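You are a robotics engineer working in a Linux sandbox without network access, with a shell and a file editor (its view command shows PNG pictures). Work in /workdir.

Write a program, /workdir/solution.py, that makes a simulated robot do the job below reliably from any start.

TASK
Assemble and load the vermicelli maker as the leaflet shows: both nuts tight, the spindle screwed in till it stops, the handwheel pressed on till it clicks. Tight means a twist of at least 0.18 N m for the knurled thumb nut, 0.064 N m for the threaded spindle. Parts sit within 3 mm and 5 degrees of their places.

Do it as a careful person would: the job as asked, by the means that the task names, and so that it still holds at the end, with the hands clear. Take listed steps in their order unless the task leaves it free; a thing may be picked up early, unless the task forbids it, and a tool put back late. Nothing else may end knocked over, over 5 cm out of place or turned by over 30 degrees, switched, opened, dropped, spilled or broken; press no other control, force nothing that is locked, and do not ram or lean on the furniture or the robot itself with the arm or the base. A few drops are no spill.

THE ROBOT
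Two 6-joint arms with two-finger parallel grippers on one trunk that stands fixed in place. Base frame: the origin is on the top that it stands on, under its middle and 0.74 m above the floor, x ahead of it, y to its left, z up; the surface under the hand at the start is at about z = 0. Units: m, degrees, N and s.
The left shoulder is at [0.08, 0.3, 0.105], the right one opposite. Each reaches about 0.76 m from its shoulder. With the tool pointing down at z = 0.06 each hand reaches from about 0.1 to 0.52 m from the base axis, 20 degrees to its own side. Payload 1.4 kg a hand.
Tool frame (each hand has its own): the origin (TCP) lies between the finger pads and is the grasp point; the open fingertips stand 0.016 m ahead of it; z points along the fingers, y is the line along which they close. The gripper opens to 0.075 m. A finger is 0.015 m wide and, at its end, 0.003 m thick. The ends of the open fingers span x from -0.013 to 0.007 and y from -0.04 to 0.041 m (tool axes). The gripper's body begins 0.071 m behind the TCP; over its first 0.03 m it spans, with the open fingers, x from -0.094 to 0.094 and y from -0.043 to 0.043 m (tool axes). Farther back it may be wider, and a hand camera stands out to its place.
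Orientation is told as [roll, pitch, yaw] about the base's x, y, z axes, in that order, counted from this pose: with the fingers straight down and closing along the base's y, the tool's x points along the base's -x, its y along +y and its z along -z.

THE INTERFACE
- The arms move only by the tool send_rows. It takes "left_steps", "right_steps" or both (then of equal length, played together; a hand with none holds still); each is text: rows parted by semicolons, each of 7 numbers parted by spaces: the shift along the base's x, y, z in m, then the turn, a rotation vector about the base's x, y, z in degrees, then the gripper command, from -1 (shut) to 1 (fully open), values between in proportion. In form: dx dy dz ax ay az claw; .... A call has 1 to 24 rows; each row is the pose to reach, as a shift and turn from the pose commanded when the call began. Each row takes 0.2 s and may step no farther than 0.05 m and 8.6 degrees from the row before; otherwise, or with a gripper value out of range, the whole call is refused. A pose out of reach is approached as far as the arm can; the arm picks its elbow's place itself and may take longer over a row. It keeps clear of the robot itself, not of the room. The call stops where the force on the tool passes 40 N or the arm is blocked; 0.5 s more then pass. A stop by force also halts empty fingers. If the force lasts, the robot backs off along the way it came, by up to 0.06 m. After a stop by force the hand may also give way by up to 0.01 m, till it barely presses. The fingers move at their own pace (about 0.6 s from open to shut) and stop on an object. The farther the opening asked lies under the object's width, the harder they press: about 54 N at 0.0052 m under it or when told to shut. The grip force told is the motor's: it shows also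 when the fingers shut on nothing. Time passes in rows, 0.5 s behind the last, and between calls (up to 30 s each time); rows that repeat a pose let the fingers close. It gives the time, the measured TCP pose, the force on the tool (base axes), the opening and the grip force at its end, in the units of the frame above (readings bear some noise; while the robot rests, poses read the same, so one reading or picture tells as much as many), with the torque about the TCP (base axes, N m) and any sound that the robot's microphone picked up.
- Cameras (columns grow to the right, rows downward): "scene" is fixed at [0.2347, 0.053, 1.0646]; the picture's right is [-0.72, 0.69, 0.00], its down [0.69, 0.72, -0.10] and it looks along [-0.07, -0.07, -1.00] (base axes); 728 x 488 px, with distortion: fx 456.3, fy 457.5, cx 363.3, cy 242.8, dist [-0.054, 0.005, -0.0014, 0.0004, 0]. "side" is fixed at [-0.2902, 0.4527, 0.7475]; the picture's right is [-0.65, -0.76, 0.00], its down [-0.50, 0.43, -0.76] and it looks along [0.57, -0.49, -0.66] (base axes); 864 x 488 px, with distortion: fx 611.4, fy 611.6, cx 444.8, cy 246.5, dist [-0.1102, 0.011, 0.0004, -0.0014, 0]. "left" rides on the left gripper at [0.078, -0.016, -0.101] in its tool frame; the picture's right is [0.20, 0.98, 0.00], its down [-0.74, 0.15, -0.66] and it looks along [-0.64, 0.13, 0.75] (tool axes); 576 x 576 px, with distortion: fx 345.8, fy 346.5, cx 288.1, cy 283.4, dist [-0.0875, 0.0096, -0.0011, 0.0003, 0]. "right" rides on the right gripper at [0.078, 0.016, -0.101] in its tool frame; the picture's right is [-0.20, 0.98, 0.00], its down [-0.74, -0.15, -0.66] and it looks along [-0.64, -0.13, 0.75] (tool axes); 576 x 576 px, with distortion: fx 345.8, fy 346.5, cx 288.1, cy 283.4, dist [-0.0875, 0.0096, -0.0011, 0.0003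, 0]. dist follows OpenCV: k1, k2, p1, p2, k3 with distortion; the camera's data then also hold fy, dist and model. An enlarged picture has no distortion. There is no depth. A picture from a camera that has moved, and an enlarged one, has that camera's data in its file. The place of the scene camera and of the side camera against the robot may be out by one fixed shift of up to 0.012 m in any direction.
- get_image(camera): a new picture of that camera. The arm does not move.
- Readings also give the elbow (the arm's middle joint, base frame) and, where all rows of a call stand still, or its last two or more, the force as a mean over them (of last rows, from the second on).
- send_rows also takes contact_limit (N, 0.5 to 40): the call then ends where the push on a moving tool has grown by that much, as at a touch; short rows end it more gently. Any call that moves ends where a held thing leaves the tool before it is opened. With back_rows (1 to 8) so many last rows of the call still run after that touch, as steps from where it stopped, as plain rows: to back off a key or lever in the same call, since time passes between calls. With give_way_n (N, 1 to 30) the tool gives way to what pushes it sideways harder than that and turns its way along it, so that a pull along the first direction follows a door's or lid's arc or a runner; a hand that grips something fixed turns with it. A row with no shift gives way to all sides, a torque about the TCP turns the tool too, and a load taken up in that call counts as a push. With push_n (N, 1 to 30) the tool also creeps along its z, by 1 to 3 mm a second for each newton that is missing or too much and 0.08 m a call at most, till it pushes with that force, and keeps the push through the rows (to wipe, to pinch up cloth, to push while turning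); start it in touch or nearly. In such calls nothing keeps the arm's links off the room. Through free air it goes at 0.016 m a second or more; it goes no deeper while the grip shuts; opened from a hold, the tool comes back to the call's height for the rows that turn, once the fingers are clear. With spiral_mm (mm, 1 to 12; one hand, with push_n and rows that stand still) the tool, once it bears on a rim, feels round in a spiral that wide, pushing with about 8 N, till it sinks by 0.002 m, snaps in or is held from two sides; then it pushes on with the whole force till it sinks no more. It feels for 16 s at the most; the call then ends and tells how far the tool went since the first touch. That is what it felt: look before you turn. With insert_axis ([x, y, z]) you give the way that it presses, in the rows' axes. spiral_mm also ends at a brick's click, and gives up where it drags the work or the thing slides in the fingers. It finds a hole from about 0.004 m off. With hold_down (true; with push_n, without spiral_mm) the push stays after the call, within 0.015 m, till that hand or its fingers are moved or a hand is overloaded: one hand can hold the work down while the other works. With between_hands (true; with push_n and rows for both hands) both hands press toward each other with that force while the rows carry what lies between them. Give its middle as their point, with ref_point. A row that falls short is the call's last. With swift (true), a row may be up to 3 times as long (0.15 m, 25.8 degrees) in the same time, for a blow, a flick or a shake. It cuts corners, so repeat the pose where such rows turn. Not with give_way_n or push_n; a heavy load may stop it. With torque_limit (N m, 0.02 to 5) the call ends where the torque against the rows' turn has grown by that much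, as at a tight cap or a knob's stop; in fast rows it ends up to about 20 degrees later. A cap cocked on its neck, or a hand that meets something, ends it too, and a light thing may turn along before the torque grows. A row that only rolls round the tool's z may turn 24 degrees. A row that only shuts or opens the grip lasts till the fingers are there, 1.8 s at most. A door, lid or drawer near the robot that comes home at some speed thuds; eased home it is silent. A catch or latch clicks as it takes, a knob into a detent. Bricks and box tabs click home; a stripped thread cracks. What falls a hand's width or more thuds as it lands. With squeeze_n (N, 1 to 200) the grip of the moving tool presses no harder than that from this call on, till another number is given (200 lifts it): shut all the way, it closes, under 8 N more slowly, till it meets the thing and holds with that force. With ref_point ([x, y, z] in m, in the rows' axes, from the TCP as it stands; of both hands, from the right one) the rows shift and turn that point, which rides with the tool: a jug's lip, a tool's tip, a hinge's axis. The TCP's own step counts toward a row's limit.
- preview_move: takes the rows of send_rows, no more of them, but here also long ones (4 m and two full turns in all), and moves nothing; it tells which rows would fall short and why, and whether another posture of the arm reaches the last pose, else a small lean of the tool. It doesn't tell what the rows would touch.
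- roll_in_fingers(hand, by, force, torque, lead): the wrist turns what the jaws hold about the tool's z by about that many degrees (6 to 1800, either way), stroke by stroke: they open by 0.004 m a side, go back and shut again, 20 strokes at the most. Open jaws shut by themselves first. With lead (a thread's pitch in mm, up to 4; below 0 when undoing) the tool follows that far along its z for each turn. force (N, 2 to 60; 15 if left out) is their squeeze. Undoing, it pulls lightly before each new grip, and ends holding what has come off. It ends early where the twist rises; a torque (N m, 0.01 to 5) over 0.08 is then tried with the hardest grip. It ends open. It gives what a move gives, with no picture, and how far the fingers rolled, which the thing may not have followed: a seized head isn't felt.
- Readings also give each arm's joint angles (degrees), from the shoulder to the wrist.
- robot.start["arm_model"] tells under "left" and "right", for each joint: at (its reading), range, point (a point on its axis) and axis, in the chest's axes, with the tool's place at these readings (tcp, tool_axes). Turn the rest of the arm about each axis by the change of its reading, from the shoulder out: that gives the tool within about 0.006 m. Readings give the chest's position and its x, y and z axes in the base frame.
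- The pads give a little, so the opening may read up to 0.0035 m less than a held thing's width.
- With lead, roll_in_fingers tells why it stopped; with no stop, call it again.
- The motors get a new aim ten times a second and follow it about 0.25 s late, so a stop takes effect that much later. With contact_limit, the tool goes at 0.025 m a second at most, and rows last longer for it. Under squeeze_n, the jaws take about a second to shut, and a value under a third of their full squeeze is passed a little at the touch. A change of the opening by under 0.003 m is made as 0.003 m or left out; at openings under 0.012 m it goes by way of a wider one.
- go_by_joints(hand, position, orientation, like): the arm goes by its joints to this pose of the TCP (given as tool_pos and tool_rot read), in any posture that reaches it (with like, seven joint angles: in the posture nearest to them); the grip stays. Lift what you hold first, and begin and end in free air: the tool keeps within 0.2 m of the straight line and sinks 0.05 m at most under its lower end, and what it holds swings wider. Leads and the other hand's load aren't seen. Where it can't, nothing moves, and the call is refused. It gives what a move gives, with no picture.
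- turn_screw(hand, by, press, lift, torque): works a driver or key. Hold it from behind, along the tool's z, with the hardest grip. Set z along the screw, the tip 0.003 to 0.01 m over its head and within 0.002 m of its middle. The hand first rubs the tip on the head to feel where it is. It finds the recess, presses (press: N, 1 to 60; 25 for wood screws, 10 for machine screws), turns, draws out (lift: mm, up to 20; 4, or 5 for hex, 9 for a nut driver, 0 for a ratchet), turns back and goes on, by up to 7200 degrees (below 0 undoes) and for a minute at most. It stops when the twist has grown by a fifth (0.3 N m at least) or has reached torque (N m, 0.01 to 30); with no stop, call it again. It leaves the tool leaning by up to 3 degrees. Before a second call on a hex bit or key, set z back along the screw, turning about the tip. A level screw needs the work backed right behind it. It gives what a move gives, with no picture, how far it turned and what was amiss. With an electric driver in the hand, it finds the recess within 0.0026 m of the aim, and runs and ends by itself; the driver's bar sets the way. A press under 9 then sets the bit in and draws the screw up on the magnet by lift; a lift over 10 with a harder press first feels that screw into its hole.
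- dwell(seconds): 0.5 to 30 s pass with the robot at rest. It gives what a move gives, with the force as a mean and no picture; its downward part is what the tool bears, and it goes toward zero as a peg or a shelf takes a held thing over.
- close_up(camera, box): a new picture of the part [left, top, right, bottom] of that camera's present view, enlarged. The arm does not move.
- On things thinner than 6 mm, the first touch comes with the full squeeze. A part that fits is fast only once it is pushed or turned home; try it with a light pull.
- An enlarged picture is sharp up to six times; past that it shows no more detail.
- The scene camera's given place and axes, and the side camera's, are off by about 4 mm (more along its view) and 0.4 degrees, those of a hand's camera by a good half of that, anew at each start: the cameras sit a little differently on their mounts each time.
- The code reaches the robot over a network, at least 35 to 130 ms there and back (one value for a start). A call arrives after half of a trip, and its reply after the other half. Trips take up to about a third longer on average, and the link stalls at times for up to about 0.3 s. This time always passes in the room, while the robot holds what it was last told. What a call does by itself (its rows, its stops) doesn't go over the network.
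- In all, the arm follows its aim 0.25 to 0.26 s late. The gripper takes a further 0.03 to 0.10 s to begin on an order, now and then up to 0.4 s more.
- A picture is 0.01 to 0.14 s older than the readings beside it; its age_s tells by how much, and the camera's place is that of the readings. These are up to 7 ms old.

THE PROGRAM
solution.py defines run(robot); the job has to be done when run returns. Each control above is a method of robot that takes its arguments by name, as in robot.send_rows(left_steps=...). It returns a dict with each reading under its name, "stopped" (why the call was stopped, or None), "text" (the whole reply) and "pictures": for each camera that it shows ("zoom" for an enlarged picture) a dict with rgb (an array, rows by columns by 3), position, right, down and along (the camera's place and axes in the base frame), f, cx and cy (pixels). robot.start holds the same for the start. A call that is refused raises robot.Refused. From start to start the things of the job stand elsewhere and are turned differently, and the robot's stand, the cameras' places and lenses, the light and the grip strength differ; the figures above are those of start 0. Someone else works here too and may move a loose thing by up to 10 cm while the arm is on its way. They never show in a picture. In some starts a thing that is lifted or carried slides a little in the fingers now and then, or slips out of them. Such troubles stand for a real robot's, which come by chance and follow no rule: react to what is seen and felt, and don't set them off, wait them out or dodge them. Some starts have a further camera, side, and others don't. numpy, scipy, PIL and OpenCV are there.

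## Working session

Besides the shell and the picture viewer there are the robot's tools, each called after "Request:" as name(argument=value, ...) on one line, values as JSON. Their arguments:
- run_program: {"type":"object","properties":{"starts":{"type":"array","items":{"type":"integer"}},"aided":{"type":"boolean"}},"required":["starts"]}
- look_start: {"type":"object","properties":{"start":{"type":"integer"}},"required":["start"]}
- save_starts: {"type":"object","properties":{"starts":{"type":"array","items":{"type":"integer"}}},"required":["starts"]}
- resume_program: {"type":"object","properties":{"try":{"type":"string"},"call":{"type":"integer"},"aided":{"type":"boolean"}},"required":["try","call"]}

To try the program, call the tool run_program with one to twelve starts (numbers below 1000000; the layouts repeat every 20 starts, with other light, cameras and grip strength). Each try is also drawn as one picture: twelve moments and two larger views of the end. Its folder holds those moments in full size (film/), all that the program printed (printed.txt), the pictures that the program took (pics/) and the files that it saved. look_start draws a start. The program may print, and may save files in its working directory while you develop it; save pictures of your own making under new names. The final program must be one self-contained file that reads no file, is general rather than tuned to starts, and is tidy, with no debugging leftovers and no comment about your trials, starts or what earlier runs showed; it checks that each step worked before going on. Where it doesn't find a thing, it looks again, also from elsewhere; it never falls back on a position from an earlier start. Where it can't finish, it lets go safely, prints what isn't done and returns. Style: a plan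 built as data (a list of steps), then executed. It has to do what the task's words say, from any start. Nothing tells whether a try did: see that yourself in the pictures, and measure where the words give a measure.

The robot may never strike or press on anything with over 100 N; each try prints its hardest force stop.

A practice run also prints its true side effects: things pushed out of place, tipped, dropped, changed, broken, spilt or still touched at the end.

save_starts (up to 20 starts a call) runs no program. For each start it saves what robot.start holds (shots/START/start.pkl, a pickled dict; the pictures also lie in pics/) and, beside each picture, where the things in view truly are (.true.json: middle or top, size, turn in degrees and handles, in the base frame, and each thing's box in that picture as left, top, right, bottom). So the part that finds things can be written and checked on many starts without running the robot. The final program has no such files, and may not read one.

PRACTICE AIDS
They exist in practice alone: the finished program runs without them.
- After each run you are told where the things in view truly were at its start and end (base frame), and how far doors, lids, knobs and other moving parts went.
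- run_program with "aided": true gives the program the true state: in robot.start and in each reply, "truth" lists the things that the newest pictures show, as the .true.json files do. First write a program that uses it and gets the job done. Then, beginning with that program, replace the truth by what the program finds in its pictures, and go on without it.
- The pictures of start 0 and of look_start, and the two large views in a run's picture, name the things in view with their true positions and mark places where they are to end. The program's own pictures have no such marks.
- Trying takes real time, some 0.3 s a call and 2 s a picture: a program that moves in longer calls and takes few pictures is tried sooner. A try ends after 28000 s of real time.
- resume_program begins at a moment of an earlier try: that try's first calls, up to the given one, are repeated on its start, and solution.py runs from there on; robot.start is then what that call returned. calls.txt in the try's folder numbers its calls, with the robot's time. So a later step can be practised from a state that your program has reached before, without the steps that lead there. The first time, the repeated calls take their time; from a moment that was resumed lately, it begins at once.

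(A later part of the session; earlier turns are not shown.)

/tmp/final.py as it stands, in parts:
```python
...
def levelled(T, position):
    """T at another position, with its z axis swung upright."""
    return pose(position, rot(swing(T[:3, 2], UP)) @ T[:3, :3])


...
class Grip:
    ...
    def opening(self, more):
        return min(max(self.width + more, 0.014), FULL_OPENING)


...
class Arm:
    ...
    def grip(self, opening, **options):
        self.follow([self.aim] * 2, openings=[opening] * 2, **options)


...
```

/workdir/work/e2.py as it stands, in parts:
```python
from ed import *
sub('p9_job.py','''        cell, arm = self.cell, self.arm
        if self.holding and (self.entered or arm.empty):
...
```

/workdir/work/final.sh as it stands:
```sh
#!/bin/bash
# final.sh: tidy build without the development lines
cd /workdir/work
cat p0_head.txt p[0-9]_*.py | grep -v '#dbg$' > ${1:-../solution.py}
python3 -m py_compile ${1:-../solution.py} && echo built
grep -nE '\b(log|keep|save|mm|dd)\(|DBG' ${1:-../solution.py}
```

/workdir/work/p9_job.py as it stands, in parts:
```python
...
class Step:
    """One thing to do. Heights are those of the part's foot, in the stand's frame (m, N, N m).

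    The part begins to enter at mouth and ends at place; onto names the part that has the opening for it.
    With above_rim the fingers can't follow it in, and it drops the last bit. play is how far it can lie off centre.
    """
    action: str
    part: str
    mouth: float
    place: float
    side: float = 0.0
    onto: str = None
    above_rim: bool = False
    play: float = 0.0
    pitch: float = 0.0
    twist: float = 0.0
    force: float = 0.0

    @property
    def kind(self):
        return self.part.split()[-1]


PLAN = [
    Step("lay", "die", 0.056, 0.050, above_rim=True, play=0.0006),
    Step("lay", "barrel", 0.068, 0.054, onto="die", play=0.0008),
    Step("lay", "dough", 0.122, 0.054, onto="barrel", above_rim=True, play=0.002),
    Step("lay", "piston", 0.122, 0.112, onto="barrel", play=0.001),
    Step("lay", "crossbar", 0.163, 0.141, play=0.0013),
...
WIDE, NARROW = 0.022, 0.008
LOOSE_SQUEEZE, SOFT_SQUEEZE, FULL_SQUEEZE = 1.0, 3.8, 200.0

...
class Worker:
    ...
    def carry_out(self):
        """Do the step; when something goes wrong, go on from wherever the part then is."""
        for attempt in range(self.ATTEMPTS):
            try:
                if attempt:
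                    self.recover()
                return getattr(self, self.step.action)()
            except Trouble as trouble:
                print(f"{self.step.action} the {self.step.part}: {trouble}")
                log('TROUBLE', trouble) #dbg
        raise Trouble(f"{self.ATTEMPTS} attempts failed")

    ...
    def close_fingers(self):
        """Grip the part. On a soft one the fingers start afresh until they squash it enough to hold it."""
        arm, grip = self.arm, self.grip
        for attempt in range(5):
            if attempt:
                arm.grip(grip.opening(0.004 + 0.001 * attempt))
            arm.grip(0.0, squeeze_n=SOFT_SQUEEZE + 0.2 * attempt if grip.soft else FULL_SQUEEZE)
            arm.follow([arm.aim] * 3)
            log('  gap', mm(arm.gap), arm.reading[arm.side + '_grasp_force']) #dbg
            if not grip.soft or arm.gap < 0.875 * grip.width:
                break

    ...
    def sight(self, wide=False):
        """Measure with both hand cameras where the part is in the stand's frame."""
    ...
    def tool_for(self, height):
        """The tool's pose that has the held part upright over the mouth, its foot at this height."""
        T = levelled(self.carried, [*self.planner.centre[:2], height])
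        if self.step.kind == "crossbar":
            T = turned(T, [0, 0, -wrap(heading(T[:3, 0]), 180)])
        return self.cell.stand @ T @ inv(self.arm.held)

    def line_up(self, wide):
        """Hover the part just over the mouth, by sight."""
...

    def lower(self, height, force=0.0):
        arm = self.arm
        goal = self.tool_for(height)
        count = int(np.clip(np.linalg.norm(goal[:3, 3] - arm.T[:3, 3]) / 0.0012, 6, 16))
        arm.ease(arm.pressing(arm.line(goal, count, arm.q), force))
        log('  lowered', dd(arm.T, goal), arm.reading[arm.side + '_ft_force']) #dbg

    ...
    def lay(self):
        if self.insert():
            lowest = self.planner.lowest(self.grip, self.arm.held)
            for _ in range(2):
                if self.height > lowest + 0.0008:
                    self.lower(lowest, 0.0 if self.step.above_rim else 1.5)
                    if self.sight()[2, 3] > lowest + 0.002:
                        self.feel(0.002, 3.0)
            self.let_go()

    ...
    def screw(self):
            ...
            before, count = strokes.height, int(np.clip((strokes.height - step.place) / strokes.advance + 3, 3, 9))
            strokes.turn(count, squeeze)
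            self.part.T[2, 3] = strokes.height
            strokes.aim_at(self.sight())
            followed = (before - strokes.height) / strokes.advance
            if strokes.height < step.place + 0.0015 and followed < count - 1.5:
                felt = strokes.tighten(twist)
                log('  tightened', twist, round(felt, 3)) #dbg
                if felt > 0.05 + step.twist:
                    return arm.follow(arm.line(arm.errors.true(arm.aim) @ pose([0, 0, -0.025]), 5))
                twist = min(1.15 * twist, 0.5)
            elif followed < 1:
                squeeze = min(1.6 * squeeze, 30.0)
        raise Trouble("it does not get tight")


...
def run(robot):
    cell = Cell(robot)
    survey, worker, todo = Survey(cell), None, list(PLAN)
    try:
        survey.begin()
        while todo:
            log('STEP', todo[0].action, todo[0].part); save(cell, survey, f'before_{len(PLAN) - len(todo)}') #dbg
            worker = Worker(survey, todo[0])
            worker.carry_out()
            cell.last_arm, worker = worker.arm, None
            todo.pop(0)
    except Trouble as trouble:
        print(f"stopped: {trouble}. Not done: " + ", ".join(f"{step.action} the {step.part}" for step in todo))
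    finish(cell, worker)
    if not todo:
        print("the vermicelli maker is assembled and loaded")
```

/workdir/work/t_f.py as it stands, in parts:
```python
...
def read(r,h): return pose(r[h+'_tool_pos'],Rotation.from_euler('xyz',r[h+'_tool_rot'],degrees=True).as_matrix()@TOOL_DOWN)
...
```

```bash
cd /workdir; grep -n -B10 -A8 "TROUBLE the left arm" runs/029_start129/log.txt | cut -c1-260; echo; grep -n -B8 -A22 "TROUBLE the left arm" runs/029_start136/log.txt | cut -c1-170; for d in runs/029_*; do echo -n "${d: -3} "; awk '/STEP lay dough/{f=1} /STEP lay piston/{f=0} f' $d/log.txt | grep -E "  gap|sits|set down" | sed 's/^\[[^]]*\]//' | tr -d '\n' | sed 's/  */ /g'; echo; done
```

```text
159-[201 428s]   near left 0.87 332 [-0.8 -0.3  0.1  0.1 -0.1 -0.1]
160-[201 428s]   part 0.79 [0.83, 0.77] 120 [-0.6  1.   0.   0.   0.   0. ] at [ -0.6   1.  -68. ] tilt 0.0 7
161-[201 428s] STEP lay piston
162-[202 428s]   review 0 piston 0.86 0.87 141 [-1.  -1.2  2.3  0.1 -0.2 -0. ]
163-[203 428s]   review 1 nut 0.81 0.82 87 [-0.4 -0.1  1.9 -0.  -0.2  0. ]
164-[203 428s]   hold left 0.0195 25 10.6 15.8
165-[203 428s]   hold left 0.0195 30 15.7 15.5
166-[206 438s]   route left 0.02 3 20.0
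167-[208 447s]   robot: left hand out of reach, approached as far as the arm can: row 11 (row 11: the arm can't take that pose from this posture; short by 0.015 m and 6.0 degrees)
168-lay the piston: the left arm was stopped: out of reach
169:[208 447s] TROUBLE the left arm was stopped: out of reach
170-[224 457s]   stand 0.8 [ 1.6  1.5 -0.7 -0.4 -0.4  1. ]
171-[225 457s]   review 0 crossbar 0.95 0.94 250 [-0.7  0.1  1.6  0.2 -0.1  0.1]
172-[226 457s]   review 0 handwheel 0.87 0.86 238 [-0.3 -0.   1.  -0.   0.  -0. ]
173-[227 457s]   review 0 piston 0.86 0.87 141 [-1.  -1.2  2.3  0.1 -0.2 -0. ]
174-[228 457s]   review 0 spindle 0.73 0.74 122 [ 0.  -1.4  0.1 -1.  -0.1  0. ]
175-[229 457s]   review 1 nut 0.82 0.82 87 [-0.5 -0.1  2.1 -0.  -0.1  0. ]
176-[229 457s]   hold left 0.0195 25 10.6 15.8
177-[229 457s]   hold left 0.0195 30 15.7 15.5

37-[72 123s]   worth 17.1 17.1
38-[74 133s]   at [ 1.1  0.3  1.5  0.2 -0.3 -0. ]
39-[76 136s]   gap 3.0 59.3
40-[78 138s]   load die 0.85 205 [-0.4  0.7  1.1  0.8  0.4 -0.1] gap 3.0
41-[78 138s]   sits 1.4 1
42-[78 138s]   route left 0.02 3 20.0
43-[81 157s]   robot: heard: thud | stopped in row 21 (left hand): the held thing left the tool; the commanded pose is now the measured one
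44-lay the die: the left arm was stopped: stopped in row 21 (left hand): the held thing left the tool; the commanded pose is now the measured one
45:[81 157s] TROUBLE the left arm was stopped: stopped in row 21 (left hand): the held thing left the tool; the commanded pose is now the measured one
46-[98 168s]   stand 0.82 [-0.1  0.   0.1  0.  -0.   0. ]
47-[99 173s]   route left 0.02 3 20.0
48-[104 192s]   wide right 0.74 374 [-1.3 -0.1  0.6  0.  -0.3 -0. ]
49-[105 192s]   near right 0.82 157 [ 0.1  0.2 -0.1 -0.   0.1 -0.1]
50-[106 192s]   wide left 0.83 244 [-2.7  0.4 -0.5  0.   0.5 -0.1]
51-[107 192s]   near left 0.81 192 [ 0.5  0.1  0.4 -0.  -0.2 -0.1]
52-[107 192s]   part 0.18 [0.14, 0.21] 504 [ 0.1  0.2  0.1 -0.  -0.  -0. ] at [ 0.1  0.2 -5.9] tilt 0.0 7
53-[107 192s]   part 0.22 [0.19, 0.25] 508 [-0.2  0.7  1.7  1.8 -2.1 -0. ] at [-0.2  0.7 -4.3] tilt 2.8 16
54-[107 192s]   part 0.31 [0.28, 0.33] 310 [   0.2    0.1   17.4   -0.  -178.6    0.3] at [ 0.2  0.1 17.4] tilt 178.6 29
55-[108 192s]   review 0 crossbar 0.94 0.95 224 [ 0.6 -0.3 -1.4  0.1  0.1 -0. ]
56-[109 192s]   review 0 handwheel 0.86 0.86 238 [ 0.2 -0.1 -0.4 -0.  -0.  -0. ]
57-[110 192s]   review 0 piston 0.81 0.83 144 [-1.6 -1.   4.  -0.1 -0.4 -0. ]
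58-[111 192s]   review 0 spindle 0.76 0.75 123 [-0.5  0.4 -0.1  0.4  0.4  0. ]
59-[112 192s]   review 0 barrel 0.68 0.82 242 [-0.9 -0.9  3.5 -0.  -0.1 -0. ]
60-[113 192s]   review 0 nut 0.87 0.87 84 [-0.4  0.3  1.2 -0.5 -0.1 -0. ]
61-[114 192s]   review 0 dough 0.75 0.72 160 [ 0.6  0.5 -2.4 -0.3  0.3  0. ]
62-[114 192s]   route left 0.02 3 20.0
63-[128 212s]   option die 0.93 214 [411.5 -22.    9.3] 1 -2.0
64-[128 212s]   hold right 0.0155 0 15.9 10.3
65-[128 212s]   hold right 0.0155 0 15.3 9.4
66-[128 212s]   hold right 0.0155 5 16.4 10.4
67-[128 212s]   hold right 0.0155 5 16.2 8.9
120  gap 35.7 4.4 sits 0.2 0 sits 0.3 0
123  gap 37.2 2.8 gap 37.0 3.2 gap 35.6 4.6 sits 2.3 1 sits 2.2 1
125  gap 36.2 4.8 sits 0.1 0 sits 0.1 0
127  gap 36.1 5.7 sits 1.9 0 sits 1.8 0
129  gap 36.3 3.2 sits -0.3 0 sits -3.6 4
130  gap 36.4 5.1 sits 2.3 0 sits 2.3 0
135  gap 36.0 4.2 sits -0.5 0 sits -0.5 1
136  gap 38.0 3.4 gap 38.0 3.0 gap 35.6 6.5 sits 2.1 0 sits 2.2 1
139  gap 35.1 5.3 sits 1.9 0 sits 1.9 0
141  gap 38.1 2.3 gap 37.8 2.5 gap 36.5 4.6 sits 1.7 0 sits 2.0 0
142  gap 37.2 2.1 gap 34.8 5.3 sits -1.2 0 sits -1.4 0
161  gap 33.9 7.4 sits -0.9 1 sits -0.4 1
```

```bash
cd /workdir/work; cat ed.py; python3 - <<'E'
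p='p9_job.py'; s=open(p).read()
def sub(a,b):
    global s
    assert s.count(a)==1,(s.count(a),a)
    s=s.replace(a,b)
sub('''    With above_rim the fingers can't follow it in, and it drops the last bit. play is how far it can lie off centre.
''','''    With nested that part lies loose itself, so that it can be pushed off the axis. With above_rim the fingers can't
    follow the part in, and it drops the last bit. play is how far it can lie off centre.
''')
sub('''    onto: str = None
    above_rim''','''    onto: str = None
    nested: bool = False
    above_rim''')
sub('onto="die", play','onto="die", nested=True, play')
sub('onto="barrel", above_rim=True','onto="barrel", nested=True, above_rim=True')
sub('onto="barrel", play=0.001','onto="barrel", nested=True, play=0.001')
sub('''        """The tool's pose that has the held part upright over the mouth, its foot at this height."""
        T = levelled(self.carried, [*self.planner.centre[:2], height])
''','''        """The tool's pose that has the held part upright over the mouth, its foot at this height.

        Once a nested part has entered, it is led to the axis and takes its opening along.
        """
        centre = self.planner.axis if self.step.nested and self.entered else self.planner.centre[:2]
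        T = levelled(self.carried, [*centre, height])
''')
sub('''    def lower(self, height, force=0.0):
        arm = self.arm
''','''    def lower(self, height, force):
        """Lower the held part. Pressing draws the soft arm sideways, so a nested part is aimed a little deeper instead."""
        arm = self.arm
        if force and self.step.nested:
            height, force = height - 0.002, 0.0
''')
sub('''                    if self.sight()[2, 3] > lowest + 0.002:
''','''                    if self.sight()[2, 3] > lowest + (0.008 if self.grip.soft else 0.002):
''')
sub('LOOSE_SQUEEZE, SOFT_SQUEEZE, FULL_SQUEEZE = 1.0, 3.8, 200.0','LOOSE_SQUEEZE, SOFT_SQUEEZE, FULL_SQUEEZE = 1.0, 3.2, 200.0')
sub('''        for attempt in range(5):
            if attempt:
                arm.grip(grip.opening(0.004 + 0.001 * attempt))
''','''        for attempt in range(8):
            if attempt:
                arm.grip(grip.opening(0.004 + 0.0007 * attempt))
''')
sub('''                if felt > 0.05 + step.twist:
''','''                if felt > 0.05 + step.twist:
                    print(f"the {step.part} has stopped turning under {felt:.2f} N m")
''')
sub('''            cell.last_arm, worker = worker.arm, None
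            todo.pop(0)
''','''            print(f"done: {todo.pop(0)}")
            cell.last_arm, worker = worker.arm, None
''')
sub('''        print(f"stopped: {trouble}. Not done: " + ", ".join(f"{step.action} the {step.part}" for step in todo))
''','''        print(f"stopped: {trouble}. Not done: " + ", ".join(map(str, todo)))
''')
sub('''                print(f"{self.step.action} the {self.step.part}: {trouble}")
''','''                print(f"{self.step}: {trouble}")
''')
sub('''    @property
    def kind(self):
        return self.part.split()[-1]

''','''    def __str__(self):
        return f"{self.action} the {self.part}"

    @property
    def kind(self):
        return self.part.split()[-1]

''')
open(p,'w').write(s)
E
cat mock.py | head -70; ./final.sh /tmp/final.py; wc /tmp/final.py
```

```text
def sub(f,a,b,n=1):
    s=open(f).read(); assert s.count(a)>=1,(f,a); open(f,'w').write(s.replace(a,b,n))
def cut(f,a,b,new):
    s=open(f).read(); i=s.index(a); j=s.index(b,i+1) if b else len(s); open(f,'w').write(s[:i]+new+s[j:])
"""Kinematic stand-in for smoke tests: python3 mock.py START"""
from t_plan import *
import dev
def main(start):
    os.makedirs('/tmp/mock',exist_ok=True); os.chdir('/tmp/mock')
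    st=load(f'/workdir/shots/{start}/start.pkl'); W=world(start)
    class R:
        class Refused(Exception): pass
        def __init__(s):
            s.start=st; s.r={k:v for k,v in st.items() if k!='pictures'}; s.t=0
            s.T={h:pose(st[h+'_tool_pos'],Rotation.from_euler('xyz',st[h+'_tool_rot'],degrees=True).as_matrix()@TOOL_DOWN) for h in('left','right')}
            s.ch={h:Chain(st,h) for h in s.T}
        def send_rows(s,**k):
            text=''
            for h in s.T:
                if h+'_steps' not in k: continue
                rows=np.array([r.split() for r in k[h+'_steps'].split(';')],float); assert len(rows)<=24 and abs(rows[:,6]).max()<=1.00001
                T0=P=s.T[h]; n=3 if k.get('swift') else 1
                for r in rows:
                    T=turned(shifted(T0,r[:3]),r[3:6]); d=difference(T,P); P=T; s.t+=.2
                    assert np.linalg.norm(d[:3])<=.05*n and np.linalg.norm(d[3:])<=8.6*n,d
                s.T[h]=T; w=sys._getframe(); width=0; names=[]; arm=None
                while w:
                    o=w.f_locals.get('self'); names.append(w.f_code.co_name)
                    if type(o).__name__=='Worker' and o.grip: width=o.grip.width*(.85 if o.grip.soft else 1)
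                    w=w.f_back
                if names[3]=='press' or 'press' in names[:4]: text='heard: click' if 'linspace' and s.t%3<1 else ''
                if 'press' not in names[:4]:
                    s.r[h+'_tool_pos']=list(T[:3,3]); s.r[h+'_tool_rot']=list(Rotation.from_matrix(T[:3,:3]@TOOL_DOWN).as_euler('xyz',degrees=True))
                    q=s.ch[h].solve(T)[0]; s.r[h+'_joint angles']=[q[0],q[1],0,*q[2:]]
                s.r[h+'_finger_gap']=max((rows[-1,6]+1)/2*.075,width); s.r[h+'_grasp_force']=5.0; s.r[h+'_moment']=[0,0,.4*(rows[-1,6]==-1)]
            s.t+=.5; return dict(s.r,text=text,stopped=None,clock=s.t)
        def dwell(s,seconds): return dict(s.r,text='',stopped=None,clock=s.t)
        def get_image(s,camera): return dict(pictures={camera:dict(st['pictures'][camera],dist=None)})
        def close_up(s,camera,box): return dict(pictures={'zoom':dict(st['pictures'][camera],dist=None)})
    dev.fit=lambda shape,guess,*a,**k: Fit(guess,.9,100)
    dev.Arm.pressing=lambda s,path,force: list(path)
    def furn(s,*a): s.cell.stand,s.cell.fixed=W.stand,W.fixed
    def study(s,*a):
        if not s.cell.loose: s.cell.loose=W.loose
    dev.Survey.find_furnishings=furn; dev.Survey.study=study; dev.save=lambda *a:None
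    dev.log=lambda *a: print(*a) if os.environ.get('V') or 'STEP' in a[0] or 'TROU' in a[0] else None
    r=R(); t=time.time(); dev.run(r); print('sim time',round(r.t),'cpu',round(time.time()-t))
main(int(sys.argv[1]))
built
  2422  14049 119252 /tmp/final.py
```

```bash
cd /workdir/work; cat p8_find.py | grep -v '#dbg$'
```

```text
# ---------------------------------------------------------------- finding things

AREA = np.array([[0.0, -0.72], [0.76, 0.72]])
TABLE_COLOUR = np.array([0.483, 0.64, 0.562], np.float32)
COLOURS = {
    "green": ((125, 0.13, 0.22), (175, 0.42, 2.0)),
    "blue": ((195, 0.25, 0.15), (235, 1.0, 2.0)),
    "red": ((-10, 0.42, 0.2), (18, 1.0, 2.0)),
    "pink": ((-40, 0.25, 0.25), (-8, 0.8, 2.0)),
    "tan": ((20, 0.12, 0.15), (62, 1.0, 2.0)),
    "white": ((-60, 0.0, 0.55), (300, 0.14, 2.0)),
    "steel": ((-60, 0.0, 0.35), (300, 0.2, 2.0)),
    "dark": ((-60, 0.0, 0.0), (300, 1.0, 0.42)),
}


@dataclass
class Look:
    """How a thing shows from above: a colour that fills a share of a patch (m) round its middle.

    tipped are its tilts where it lies over a board's edge, fallen those in which it may lie otherwise than upright.
    """
    colour: str
    patch: float
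    share: float
    tipped: tuple = ()
    fallen: tuple = ()
    yaws: range = None
    rolls: bool = False


LOOKS = {
    "stand": Look("blue", 0.1, 0.4, yaws=range(0, 180, 4)),
    "board": Look("tan", 0.2, 0.55, yaws=range(0, 180, 3)),
    "leaflet": Look("not green", 0.1, 0.8, yaws=range(-30, 31, 2)),
    "crossbar": Look("blue", 0.06, 0.12, (), (90, 180, 270), yaws=range(0, 180, 4)),
    "handwheel": Look("dark", 0.07, 0.15, (10,), (150,)),
    "piston": Look("red", 0.04, 0.25, (15,), (135, 180)),
    "dough": Look("white", 0.03, 0.4, (14,), (90,), rolls=True),
    "spindle": Look("steel", 0.03, 0.15, (), (84, 98), rolls=True),
    "barrel": Look("not green", 0.04, 0.1, (14,), (90,)),
    "die": Look("tan", 0.04, 0.4, (13,), (90, 180)),
    "nut": Look("tan", 0.02, 0.3, (14, 32, 50), (90, 180)),
}


def attitudes(kind, tilts):
    """The turns of a thing that is tilted by these angles, in all directions."""
    turns = []
    for by in tilts:
        count = int(np.pi * SHAPES[kind].high[2] * np.sin(np.radians(by)) / 0.008 + 8) if by % 180 else 1
        turns += [rot([0, 0, yaw]) @ rot([0, by, 0]) for yaw in LOOKS[kind].yaws or np.arange(count) * 360 / count]
    return turns


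def lying_on(shape, R, spot):
    """The pose of a turned shape that rests on a level spot."""
    height = -((np.vstack(shape.corners) - shape.middle) @ R[2]).min()
    return pose(spot + height * UP - R @ shape.middle, R)


def resting(shape, R, view, pixel, floor):
    """The pose of a turned shape that rests on a floor and has its middle at a pixel."""
    T = lying_on(shape, R, floor * UP)
    middle = apply(T, shape.middle)
    return shifted(T, view.on_level(pixel, middle[2]) - middle)


class TopView(View):
    """One camera's pictures of the table, joined and redrawn as if it looked straight down."""

    PIXEL = 0.00125

    def __init__(self, views):
        eye, size = views[0].eye, tuple(int(n) for n in (AREA[1] - AREA[0])[::-1] / self.PIXEL)
        cx, cy = (AREA[1] - eye[:2])[::-1] / self.PIXEL
        super().__init__(dict(rgb=np.zeros((size[1], size[0], 3)), f=eye[2] / self.PIXEL, cx=cx, cy=cy),
                         pose(eye, np.array([[0, -1, 0], [-1, 0, 0], [0, 0, -1]])))
        self.covered = np.zeros(size[::-1], bool)
        grid = np.dstack([*np.meshgrid(np.arange(size[0]), np.arange(size[1])), np.ones(size[::-1])])
        rays = (grid - [cx, cy, 0]).reshape(-1, 3) * [1, 1, self.f] @ self.T[:3, :3].T
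        for view in views:
            pixels, depth = view.project(eye + rays)
            seen = (view.inside(pixels, 1) & (depth > 0)).reshape(size[::-1])
            self.rgb[seen] = view.sample(pixels.reshape(*seen.shape, 2), 0.5)[seen]
            self.covered |= seen
        smooth = self.blurred(1.2)
        hue, saturation, _ = np.moveaxis(cv2.cvtColor(smooth / 255, cv2.COLOR_RGB2HSV), 2, 0)
        greenish = (np.abs(hue - 140) < 45) & (saturation > 0.15)
        table = np.median(smooth[greenish], axis=0) if greenish.any() else 255 * TABLE_COLOUR
        self.hsv = cv2.cvtColor(smooth * (TABLE_COLOUR / table), cv2.COLOR_RGB2HSV)
        self.hsv[..., 0] = wrap(self.hsv[..., 0] - 120) + 120

    def edges(self, image, ignored):
        """The image's edge maps, spread a little, without the ignored pixels."""
        inner = cv2.erode(self.covered.astype(np.uint8), disc(3)) & ~ignored
        return np.array([cv2.GaussianBlur(cv2.dilate(m, None), (0, 0), 0.8) for m in edge_maps(image) * inner])

    def coloured(self, name):
        inside = cv2.inRange(self.hsv, *map(np.float32, COLOURS[name.split()[-1]])) > 0
        return (inside != name.startswith("not")) & self.covered

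    def share(self, mask, patch):
        return cv2.blur(mask.astype(np.float32), (int(patch / self.PIXEL) | 1,) * 2)

    def silhouette(self, placed, margin=0.0):
        """The pixels that placed shapes cover."""
        mask = np.zeros(self.covered.shape, np.uint8)
        for shape, T in placed:
            for piece in shape.corners:
                pixels, depth = self.project(apply(T, piece))
                if depth.min() > 0.02:
                    cv2.fillConvexPoly(mask, cv2.convexHull(np.rint(pixels).astype(np.int32)), 1)
        return cv2.distanceTransform(1 - mask, cv2.DIST_L2, 3) * self.PIXEL <= margin

    def candidates(self, kind, edges, taken, count, fallen=False):
        """The poses, outside the taken pixels, at which a thing's outline lies best on the edges."""
        shape, look = SHAPES[kind], LOOKS[kind]
        turns = attitudes(kind, (0, *look.tipped) + (look.fallen if fallen or look.rolls else ()))
        allowed = (self.share(self.coloured(look.colour), look.patch) >= look.share) & self.covered & ~taken
        cell, floor = int(0.1 * self.f), 0.005 if kind in GRIPS else 0.0
        edges = np.pad(edges, ((0, 0), (cell, cell), (cell, cell)))
        best, which = np.zeros(allowed.shape, np.float32), np.zeros(allowed.shape, int)
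        for top, left in itertools.product(*(range(0, n, cell) for n in allowed.shape)):
            rows, columns = np.nonzero(allowed[top:top + cell, left:left + cell])
            if not len(rows):
                continue
            low, size = np.array([left + columns.min(), top + rows.min()]), np.array([np.ptp(columns), np.ptp(rows)]) + 1
            box = slice(low[1], low[1] + size[1]), slice(low[0], low[0] + size[0])
            for k, R in enumerate(turns):
                outline = Outline(shape, resting(shape, R, self, low + size // 2, floor), self, spacing=4.0)
                total = np.zeros(size[::-1], np.float32)
                for (u, v), way in zip(np.rint(outline.pixels).astype(int) - size // 2 + cell, direction_bins(outline.normals)):
                    total += edges[way, v:v + size[1], u:u + size[0]]
                total /= len(outline.pixels) + 8
                which[box][total > best[box]] = k
                best[box] = np.maximum(best[box], total)
        best[~allowed], found = 0, []
        while len(found) < count and best.max() > 0.3:
            v, u = np.unravel_index(np.argmax(best), best.shape)
            found.append(resting(shape, turns[which[v, u]], self, (u, v), floor))
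            cv2.circle(best, (int(u), int(v)), int(0.6 * np.max(shape.high - shape.low) / self.PIXEL), 0, -1)
        return found

    def table_end(self):
        """The y of the table's left end, if the view shows it."""
        table = cv2.morphologyEx(self.coloured("green").astype(np.uint8), cv2.MORPH_OPEN, np.ones((9, 9))) > 0
        beyond = self.covered & ~self.coloured("pink")
        ends = [u for v, u in enumerate(np.argmax(table, axis=1)) if u > 12 and beyond[v, u - 12]]
        if len(ends) > 80 and np.percentile(ends, 10) > np.percentile(ends, 40) - 12:
            return self.on_level((np.percentile(ends, 25), 0), 0.0)[1]
        return None

    def over_table(self):
        table = np.zeros(self.covered.shape, np.uint8)
        green = cv2.morphologyEx(self.coloured("green").astype(np.uint8), cv2.MORPH_OPEN, disc(7))
        if green.any():
            cv2.fillConvexPoly(table, cv2.convexHull(cv2.findNonZero(green)), 1)
        return table > 0

    def cloth(self, taken):
        """The pixels of cloths on the table: pink or yellow patches, outside the taken pixels, that are bigger than a part."""
        cloth, table = np.zeros_like(taken), self.over_table()
        for colour in ("pink", "tan"):
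            mask = cv2.morphologyEx(self.coloured(colour).astype(np.uint8), cv2.MORPH_CLOSE, disc(2)) & table & ~taken
            _, labels, sizes, _ = cv2.connectedComponentsWithStats(cv2.morphologyEx(mask, cv2.MORPH_OPEN, disc(8)))
            cloth |= (sizes[labels, cv2.CC_STAT_AREA] * self.PIXEL ** 2 > 0.004) & (labels > 0)
        return cv2.morphologyEx(cloth.astype(np.uint8), cv2.MORPH_CLOSE, disc(14)) > 0

    def mounds(self, mask):
        """A shape that heaps up over the masked pixels."""
        depth, shape = cv2.distanceTransform(mask.astype(np.uint8), cv2.DIST_L2, 5), Cloth()
        while depth.max() * self.PIXEL > 0.016:
            v, u = np.unravel_index(np.argmax(depth), depth.shape)
            radius, at = 1000 * self.PIXEL * depth[v, u], 1000 * self.on_level((u, v), 0.01)[:2]
            shape.tube(0, 0.5 * radius, radius, at=at).tube(0, 1.1 * radius, 0.6 * radius, at=at)
            cv2.circle(depth, (int(u), int(v)), int(1.1 * depth[v, u]), 0, -1)
        return shape


def disc(radius):
    return cv2.getStructuringElement(cv2.MORPH_ELLIPSE, (2 * radius + 1,) * 2)


def merit(part):
    return part.score - 0.2 * (tilt(part.T) > 70 and not LOOKS[part.kind].rolls)


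def among(part, others, within):
    return any(t.kind == part.kind and np.linalg.norm(t.middle - part.middle) < within for t in others)


def identify(kind, guess, view, blockers, supports):
    """The attitude and pose, near a guess, in which a part fits a picture best."""
    shape, look = SHAPES[kind], LOOKS[kind]
    middle = apply(guess, shape.middle)
    ways = np.array([rot([0, 0, yaw])[:, 0] for yaw in range(0, 360, 15)])
    raised = supports.distance([*middle[:2], 0.005] + (shape.high[0] + 0.003) * ways) < 0
    pixel, floor = view.project(middle)[0][0], 0.008 * raised.mean()

    def best(turns):
        guesses = [resting(shape, R, view, pixel, floor) for R in turns]
        found = [fit(shape, T, [view], stiffness((0.01, 0.01, 0.004), 6), blockers, 0.008, coarse=2) for T in guesses]
        return max(found, key=lambda f: f.score - 0.04 * (4 < tilt(f.T) < 70))

    def like_guess(by):
        turns = attitudes(kind, [by])
        return sorted(turns, key=lambda R: angle(R[:, 2], guess[:3, 2]))[:None if abs(tilt(guess) - by) > 20 and len(turns) < 17 else 4]

    if look.yaws:
        flat = rot([0, 0, heading(guess[:3, 1]) - 90])
        families = [[flat @ rot([dip, 0, 0]) @ rot([0, by, 0]) for dip in (-7, 0, 7)] for by in (0, *look.fallen)]
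    else:
        downhill = unit(-(raised - raised.mean()) @ ways)
        families = [[np.eye(3)] + [rot(by * np.cross(UP, downhill)) for by in look.tipped if downhill.any()]]
        families += [like_guess(by) for by in look.fallen]
    found = [best(turns) for turns in families]
    return max(found, key=lambda f: f.count * f.score ** 3 * (1.0 if f is found[0] else 0.8))


def grounded(shape, T, eye, supports):
    """A pose moved along the line of sight until the shape rests on its supports."""
    ray, points = unit(T[:3, 3] - eye), skin([1000 * piece for piece in shape.corners], 3)
    T = shifted(T, -0.015 * ray)
    for _ in range(6):
        T = shifted(T, ray * np.clip(supports.distance(apply(T, points)).min(), -0.01, 0.02))
    return T


class Survey:
    """Finds the stand, the furnishings and the loose parts, with the scene camera first and then from the hands."""

    def __init__(self, cell):
        self.cell = cell
        self.mapped, self.disproved = False, []

    def missing(self):
        """The kinds of parts that are neither mounted, held nor known to lie somewhere."""
        cell = self.cell
        known = [*cell.loose.values(), *cell.mounted.values(), *(arm.load for arm in cell.arms if arm.load)]
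        needed = {step.part: step.kind for step in PLAN}.values()
        return list((Counter(needed) - Counter(thing.kind for thing in known)).elements())

    def scene_view(self):
        cell = self.cell
        for arm in cell.arms:
            cell.tuck(arm)
        grid = [(x, y, 0) for x in np.linspace(0.05, 0.62, 12) for y in np.linspace(-0.55, 0.55, 22)]
        return [cell.scene.whole()] + cell.scene.tiles(np.array(grid))

    def hand_looks(self, arms=None, near=None):
        """Bring the hands' cameras over one stretch of the table after another, first of all near a place."""
        cell = self.cell
        looks = [(arm, (x, -arm.mirror * y), (0, -20, 20)) for x, y in ((0.36, 0.42), (0.38, 0.2), (0.42, 0.0), (0.22, 0.08), (0.22, 0.45))
                 for arm in arms or cell.arms]
        if near is not None:
            arm = min(cell.arms, key=lambda a: np.linalg.norm(a.chain.base - near))
            inward = near[:2] + 0.08 * unit((arm.chain.base - near)[:2])
            looks[:0] = [(arm, near[:2], (0, -20, 20)), (arm, inward, (0, -20, 20)), (arm, near[:2], (-50, -35)), (arm, near[:2], (50, 35))]
        for arm, target, swings in looks:
            cell.tuck(cell.other(arm))
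            obstacles = cell.obstacles(arm)
            options = cell.viewpoints(arm, np.append(target, 0), (0.34, 0.3), (58, 50, 68), swings)
            q = next((q for q, _ in options if arm.clearance(q, obstacles) > 0.03), None)
            if q is not None:
                arm.grip(FULL_OPENING)
                arm.travel(q)
                yield arm.eye

    def begin(self):
        """Get to know the table and the arms' errors."""
        cell = self.cell
        for arm in cell.arms:
            arm.glide(turned(shifted(arm.T, 0.07 * UP), [0, -20, 0]))
        views = self.scene_view()
        self.find_furnishings(TopView(views), cell.scene)
        if cell.stand is None:
            for eye in self.hand_looks():
                self.find_furnishings(TopView([eye.whole()]), eye)
                if cell.stand is not None:
                    break
            else:
                raise Trouble("the stand can't be found")
        for view in views:
            view.T = cell.scene.T
        self.study(TopView(views), cell.scene)
        for arm in cell.arms:
            cell.calibrate(arm)
            cell.tuck(arm)
        for eye in self.hand_looks(cell.arms[:1]) if "wall" not in cell.fixed else ():
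            self.study(TopView([eye.whole()]), eye)
            if "wall" in cell.fixed:
                break

    def look_over(self):
        """Look for all that is missing with the scene camera."""
        self.study(TopView(self.scene_view()), self.cell.scene)

    def search(self, kind, near):
        """Look from the hands until a part of this kind is plainly seen; else keep the likeliest one."""
        cell, doubtful = self.cell, []
        for eye in self.hand_looks(near=near):
            self.study(TopView([eye.whole()]), eye)
            doubtful += [cell.loose.pop(part.name) for part in cell.lying(kind) if part.score < 0.66]
            if cell.lying(kind):
                return
        if doubtful:
            cell.add_loose(max(doubtful, key=merit))

    def review(self):
        """Forget the loose parts that the scene camera shows to have gone. Gives whether there were any."""
        cell, count = self.cell, len(self.cell.loose)
        for part in [part for part in cell.loose.values() if part.eye is cell.scene]:
            hidden = cell.hands(cell.scene) + cell.things(without=[part], with_cloth=False)
            if Group(hidden).hides(around(part.middle, part.radius) + part.radius * UP, cell.scene.T[:3, 3], 0.01).mean() > 0.25:
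                continue
            view = cell.scene.zoom(around(part.middle, part.radius + 0.015))
            found = fit(part.shape, part.T, [view], stiffness(0.004, 3.0), hidden, 0.008)
            if found.count > 30 and found.score < 0.7 * part.score:
                del cell.loose[part.name]
        return len(cell.loose) < count

    def find_stand(self):
        """Find the stand anew, wherever it may have been moved to."""
        cell = self.cell
        top = TopView(self.scene_view())
        robot = top.silhouette(cell.hands(cell.scene), 0.01)
        guesses = [turned(T, [0, 0, 180 * (T[:3, 0] @ cell.stand[:3, 0] < 0)])
                   for T in top.candidates("stand", top.edges(top.rgb, robot), robot, 2)]
        prior = stiffness((0.01, 0.01, 0.001), (0.1, 0.1, 3))
        found = max((fit(cell.assembly(), T, [top], prior, cell.hands(cell.scene)) for T in [cell.stand, *guesses]), key=lambda f: f.score)
        if found.score > 0.45:
            cell.stand = found.T

    def find_furnishings(self, top, eye):
        """The stand, the boards and the leaflet. Their sizes also tell how high the scene camera is."""
        cell = self.cell
        robot, beyond = top.silhouette(cell.hands(eye), 0.01), cv2.erode(top.over_table().astype(np.uint8), disc(6)) == 0
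        table = View(dict(rgb=np.dstack([60 * top.coloured("green")] * 3), f=top.f, cx=top.centre[0], cy=top.centre[1]), top.T)
        placed = {}
        for kind, view, count in (("stand", top, 1), ("board", top, 2), ("leaflet", table, 1)):
            taken = robot | top.silhouette([(SHAPES[name.split()[-1]], f.T) for name, f in placed.items()])
            for k, guess in enumerate(top.candidates(kind, top.edges(view.rgb, beyond), taken, count)):
                options = [(kind, guess)] + [("rack", turned(guess, [0, 0, yaw])) for yaw in (0, 180) if kind == "board"]
                fits = [(name, fit(SHAPES[name], T, [view], stiffness((0.01, 0.01, 0.008), (0.1, 0.1, 3)), cell.hands(eye)))
                        for name, T in options]
                name, found = max(fits, key=lambda o: o[1].evidence)
                if found.score > (0.4 if kind == "leaflet" else 0.55):
                    placed[name if kind != "board" else f"{k} {name}"] = found
        heights = [f.T[2, 3] for name, f in placed.items() if name != "leaflet"]
        if heights and eye is cell.scene:
            eye.T = shifted(eye.T, -np.mean(heights) * UP)
        for name, found in placed.items():
            T = pose([*top.on_level(top.project(found.T[:3, 3])[0][0], np.mean(heights or [0]))[:2], 0],
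                     rot([0, 0, heading(found.T[:3, 0])]))
            if name == "stand":
                cell.stand = turned(T, [0, 0, 180 * (T[0, 0] < 0)])
            else:
                cell.fixed.setdefault(name, Thing(name, SHAPES[name.split()[-1]], T))

    def study(self, top, eye):
        """Take from a top view the table's end, the cloths and the missing parts."""
        cell = self.cell
        end = top.table_end() if "wall" not in cell.fixed else None
        if end is not None:
            wall = Shape().block((-900, 0, 0), (1200, 300, 900), edges=False)
            cell.fixed["wall"] = Thing("wall", wall, pose([0, end - 0.02, 0]))
        boards = top.silhouette([(t.shape, t.T) for t in cell.fixed.values() if t.kind in ("board", "rack")])
        rims = cv2.morphologyEx(boards.astype(np.uint8), cv2.MORPH_GRADIENT, disc(3)) > 0
        tall = [t for t in cell.fixed.values() if t.kind in ("mast", "leaflet", "plate")] + list(cell.loose.values())
        taken = top.silhouette(cell.hands(eye), 0.01) | top.silhouette([(t.shape, t.T) for t in tall], 0.002)
        stand = top.silhouette([(SHAPES["stand"], cell.stand)] + [(p.shape, cell.stand @ p.T) for p in cell.mounted.values()])
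        cloth = top.cloth(taken | stand | boards | rims)
        fresh = top.mounds(cloth & ~np.asarray(self.mapped))
        if fresh.tubes:
            cell.fixed[f"{len(cell.fixed)} cloth"] = Thing("cloth", fresh, np.eye(4))
        self.mapped = self.mapped | (top.covered & ~taken)
        taken |= (cv2.erode(cloth.astype(np.uint8), disc(6)) > 0) | ~top.over_table()
        seat = top.silhouette([(Shape().tube(40, 165, 40), cell.stand)])
        self.find_parts(top, eye, top.edges(top.rgb, rims), taken | seat, stand)

    def find_parts(self, top, eye, edges, taken, stand):
        """Search for the parts as they usually lie, then as if fallen over. Each find hides its pixels from the rest."""
        cell, examined, options = self.cell, [], []
        for (fallen, need), kind in itertools.product(((False, 0.72), (False, 0.5), (True, 0.4)), LOOKS):
            count = self.missing().count(kind)
            if not count:
                continue
            guesses = top.candidates(kind, edges, taken | (stand & (kind == "crossbar")), count + 2, fallen)
            if kind == "spindle":
                guesses[:0] = cell.holders()
            for part in (Thing(kind, SHAPES[kind], guess) for guess in guesses):
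                if sum(p.kind == kind and merit(p) > 0.8 and p.name == kind for p in options) < count and not among(part, examined, 0.006):
                    examined.append(Thing(kind, part.shape, part.T))
                    if self.examine(part, eye) and (merit(part) > 0.8 or not among(part, self.disproved, 0.015)):
                        options.append(part)
            for part in sorted(options, key=merit, reverse=True):
                if part.name == kind and merit(part) > need and self.accept(part):
                    taken = taken | top.silhouette([(part.shape, part.T)], 0.001)

    def examine(self, part, eye):
        """Take a close look at a guessed part. Gives whether it could lie there."""
        cell = self.cell
        supports, blockers = cell.supports(), cell.hands(eye) + cell.things(with_cloth=False)
        view = eye.zoom(around(part.middle, part.radius + 0.012))
        found = identify(part.kind, part.T, view, blockers, supports)
        in_holder = part.kind == "spindle" and tilt(found.T) < 60
        if in_holder and any(np.linalg.norm(found.T[:3, 3] - T[:3, 3]) > 0.015 for T in cell.holders()):
            return False
        part.eye = eye
        part.T, part.score = found.T if in_holder else grounded(part.shape, found.T, view.eye, supports), found.score
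        return found.count > 25 and abs(part.T[2, 3] - found.T[2, 3]) < 0.015 and part.middle[2] < 0.02 + part.radius

    def accept(self, part):
        cell = self.cell
        outline = apply(part.T, part.shape.edges(UP, 0.004)[0])
        free = all(t.shape.distance(apply(inv(t.T), [part.middle]))[0] > 0.005 and np.linalg.norm(t.middle - part.middle) > 0.024
                   and t.shape.distance(apply(inv(t.T), outline)).min() > -0.0025 for t in cell.loose.values())
        if free and part.kind in self.missing():
            cell.add_loose(part)
        return part.name in cell.loose
```

```bash
cd /workdir/work; cat > /tmp/unused.py <<'E'
import ast,re,sys,collections
s=open(sys.argv[1]).read(); t=ast.parse(s)
words=collections.Counter(re.findall(r'\w+',re.sub(r'""".*?"""','',s,flags=re.S)))
for n in ast.walk(t):
    if isinstance(n,(ast.FunctionDef,ast.ClassDef)) and words[n.name]<2 and not n.name.startswith('__'): print('def',n.name)
    if isinstance(n,(ast.Import,ast.ImportFrom)):
        for a in n.names:
            if words[(a.asname or a.name).split('.')[0]]<2: print('import',a.name)
    if isinstance(n,ast.FunctionDef):
        st={x.id for x in ast.walk(n) if isinstance(x,ast.Name) and isinstance(x.ctx,ast.Store)}|{a.arg for a in n.args.args}
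        ld={x.id for x in ast.walk(n) if isinstance(x,ast.Name) and isinstance(x.ctx,ast.Load)}
        for v in st-ld-{'_','self'}: print('local',n.name,v)
st=collections.Counter(x.attr for x in ast.walk(t) if isinstance(x,ast.Attribute) and isinstance(x.ctx,ast.Store))
ld={x.attr for x in ast.walk(t) if isinstance(x,ast.Attribute) and isinstance(x.ctx,ast.Load)}
print('attrs never read',[a for a in st if a not in ld])
for n in t.body:
    if isinstance(n,ast.Assign):
        for x in ast.walk(n.targets[0]):
            if isinstance(x,ast.Name) and words[x.id]<2: print('const',x.id)
print('longest line',max(map(len,s.split('\n'))), 'lines >130:',sum(len(l)>130 for l in s.split('\n')))
E
python3 /tmp/unused.py /tmp/final.py; grep -n '#' /tmp/final.py | grep -v '# -----' ; grep -n "open(\|import " /tmp/final.py; (timeout 500 python3 mock.py 1 > /tmp/m1.txt 2>&1 & timeout 500 python3 mock.py 8 > /tmp/m8.txt 2>&1; wait); tail -8 /tmp/m1.txt /tmp/m8.txt
```

```text
attrs never read []
longest line 147 lines >130: 12
6:import contextlib
7:import functools
8:import itertools
9:import re
10:from collections import Counter
11:from dataclasses import dataclass
13:import cv2
14:import numpy as np
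15:from scipy.linalg import block_diag
16:from scipy.optimize import least_squares
17:from scipy.spatial import ConvexHull
18:from scipy.spatial.transform import Rotationtail: option used in invalid context -- 8
```

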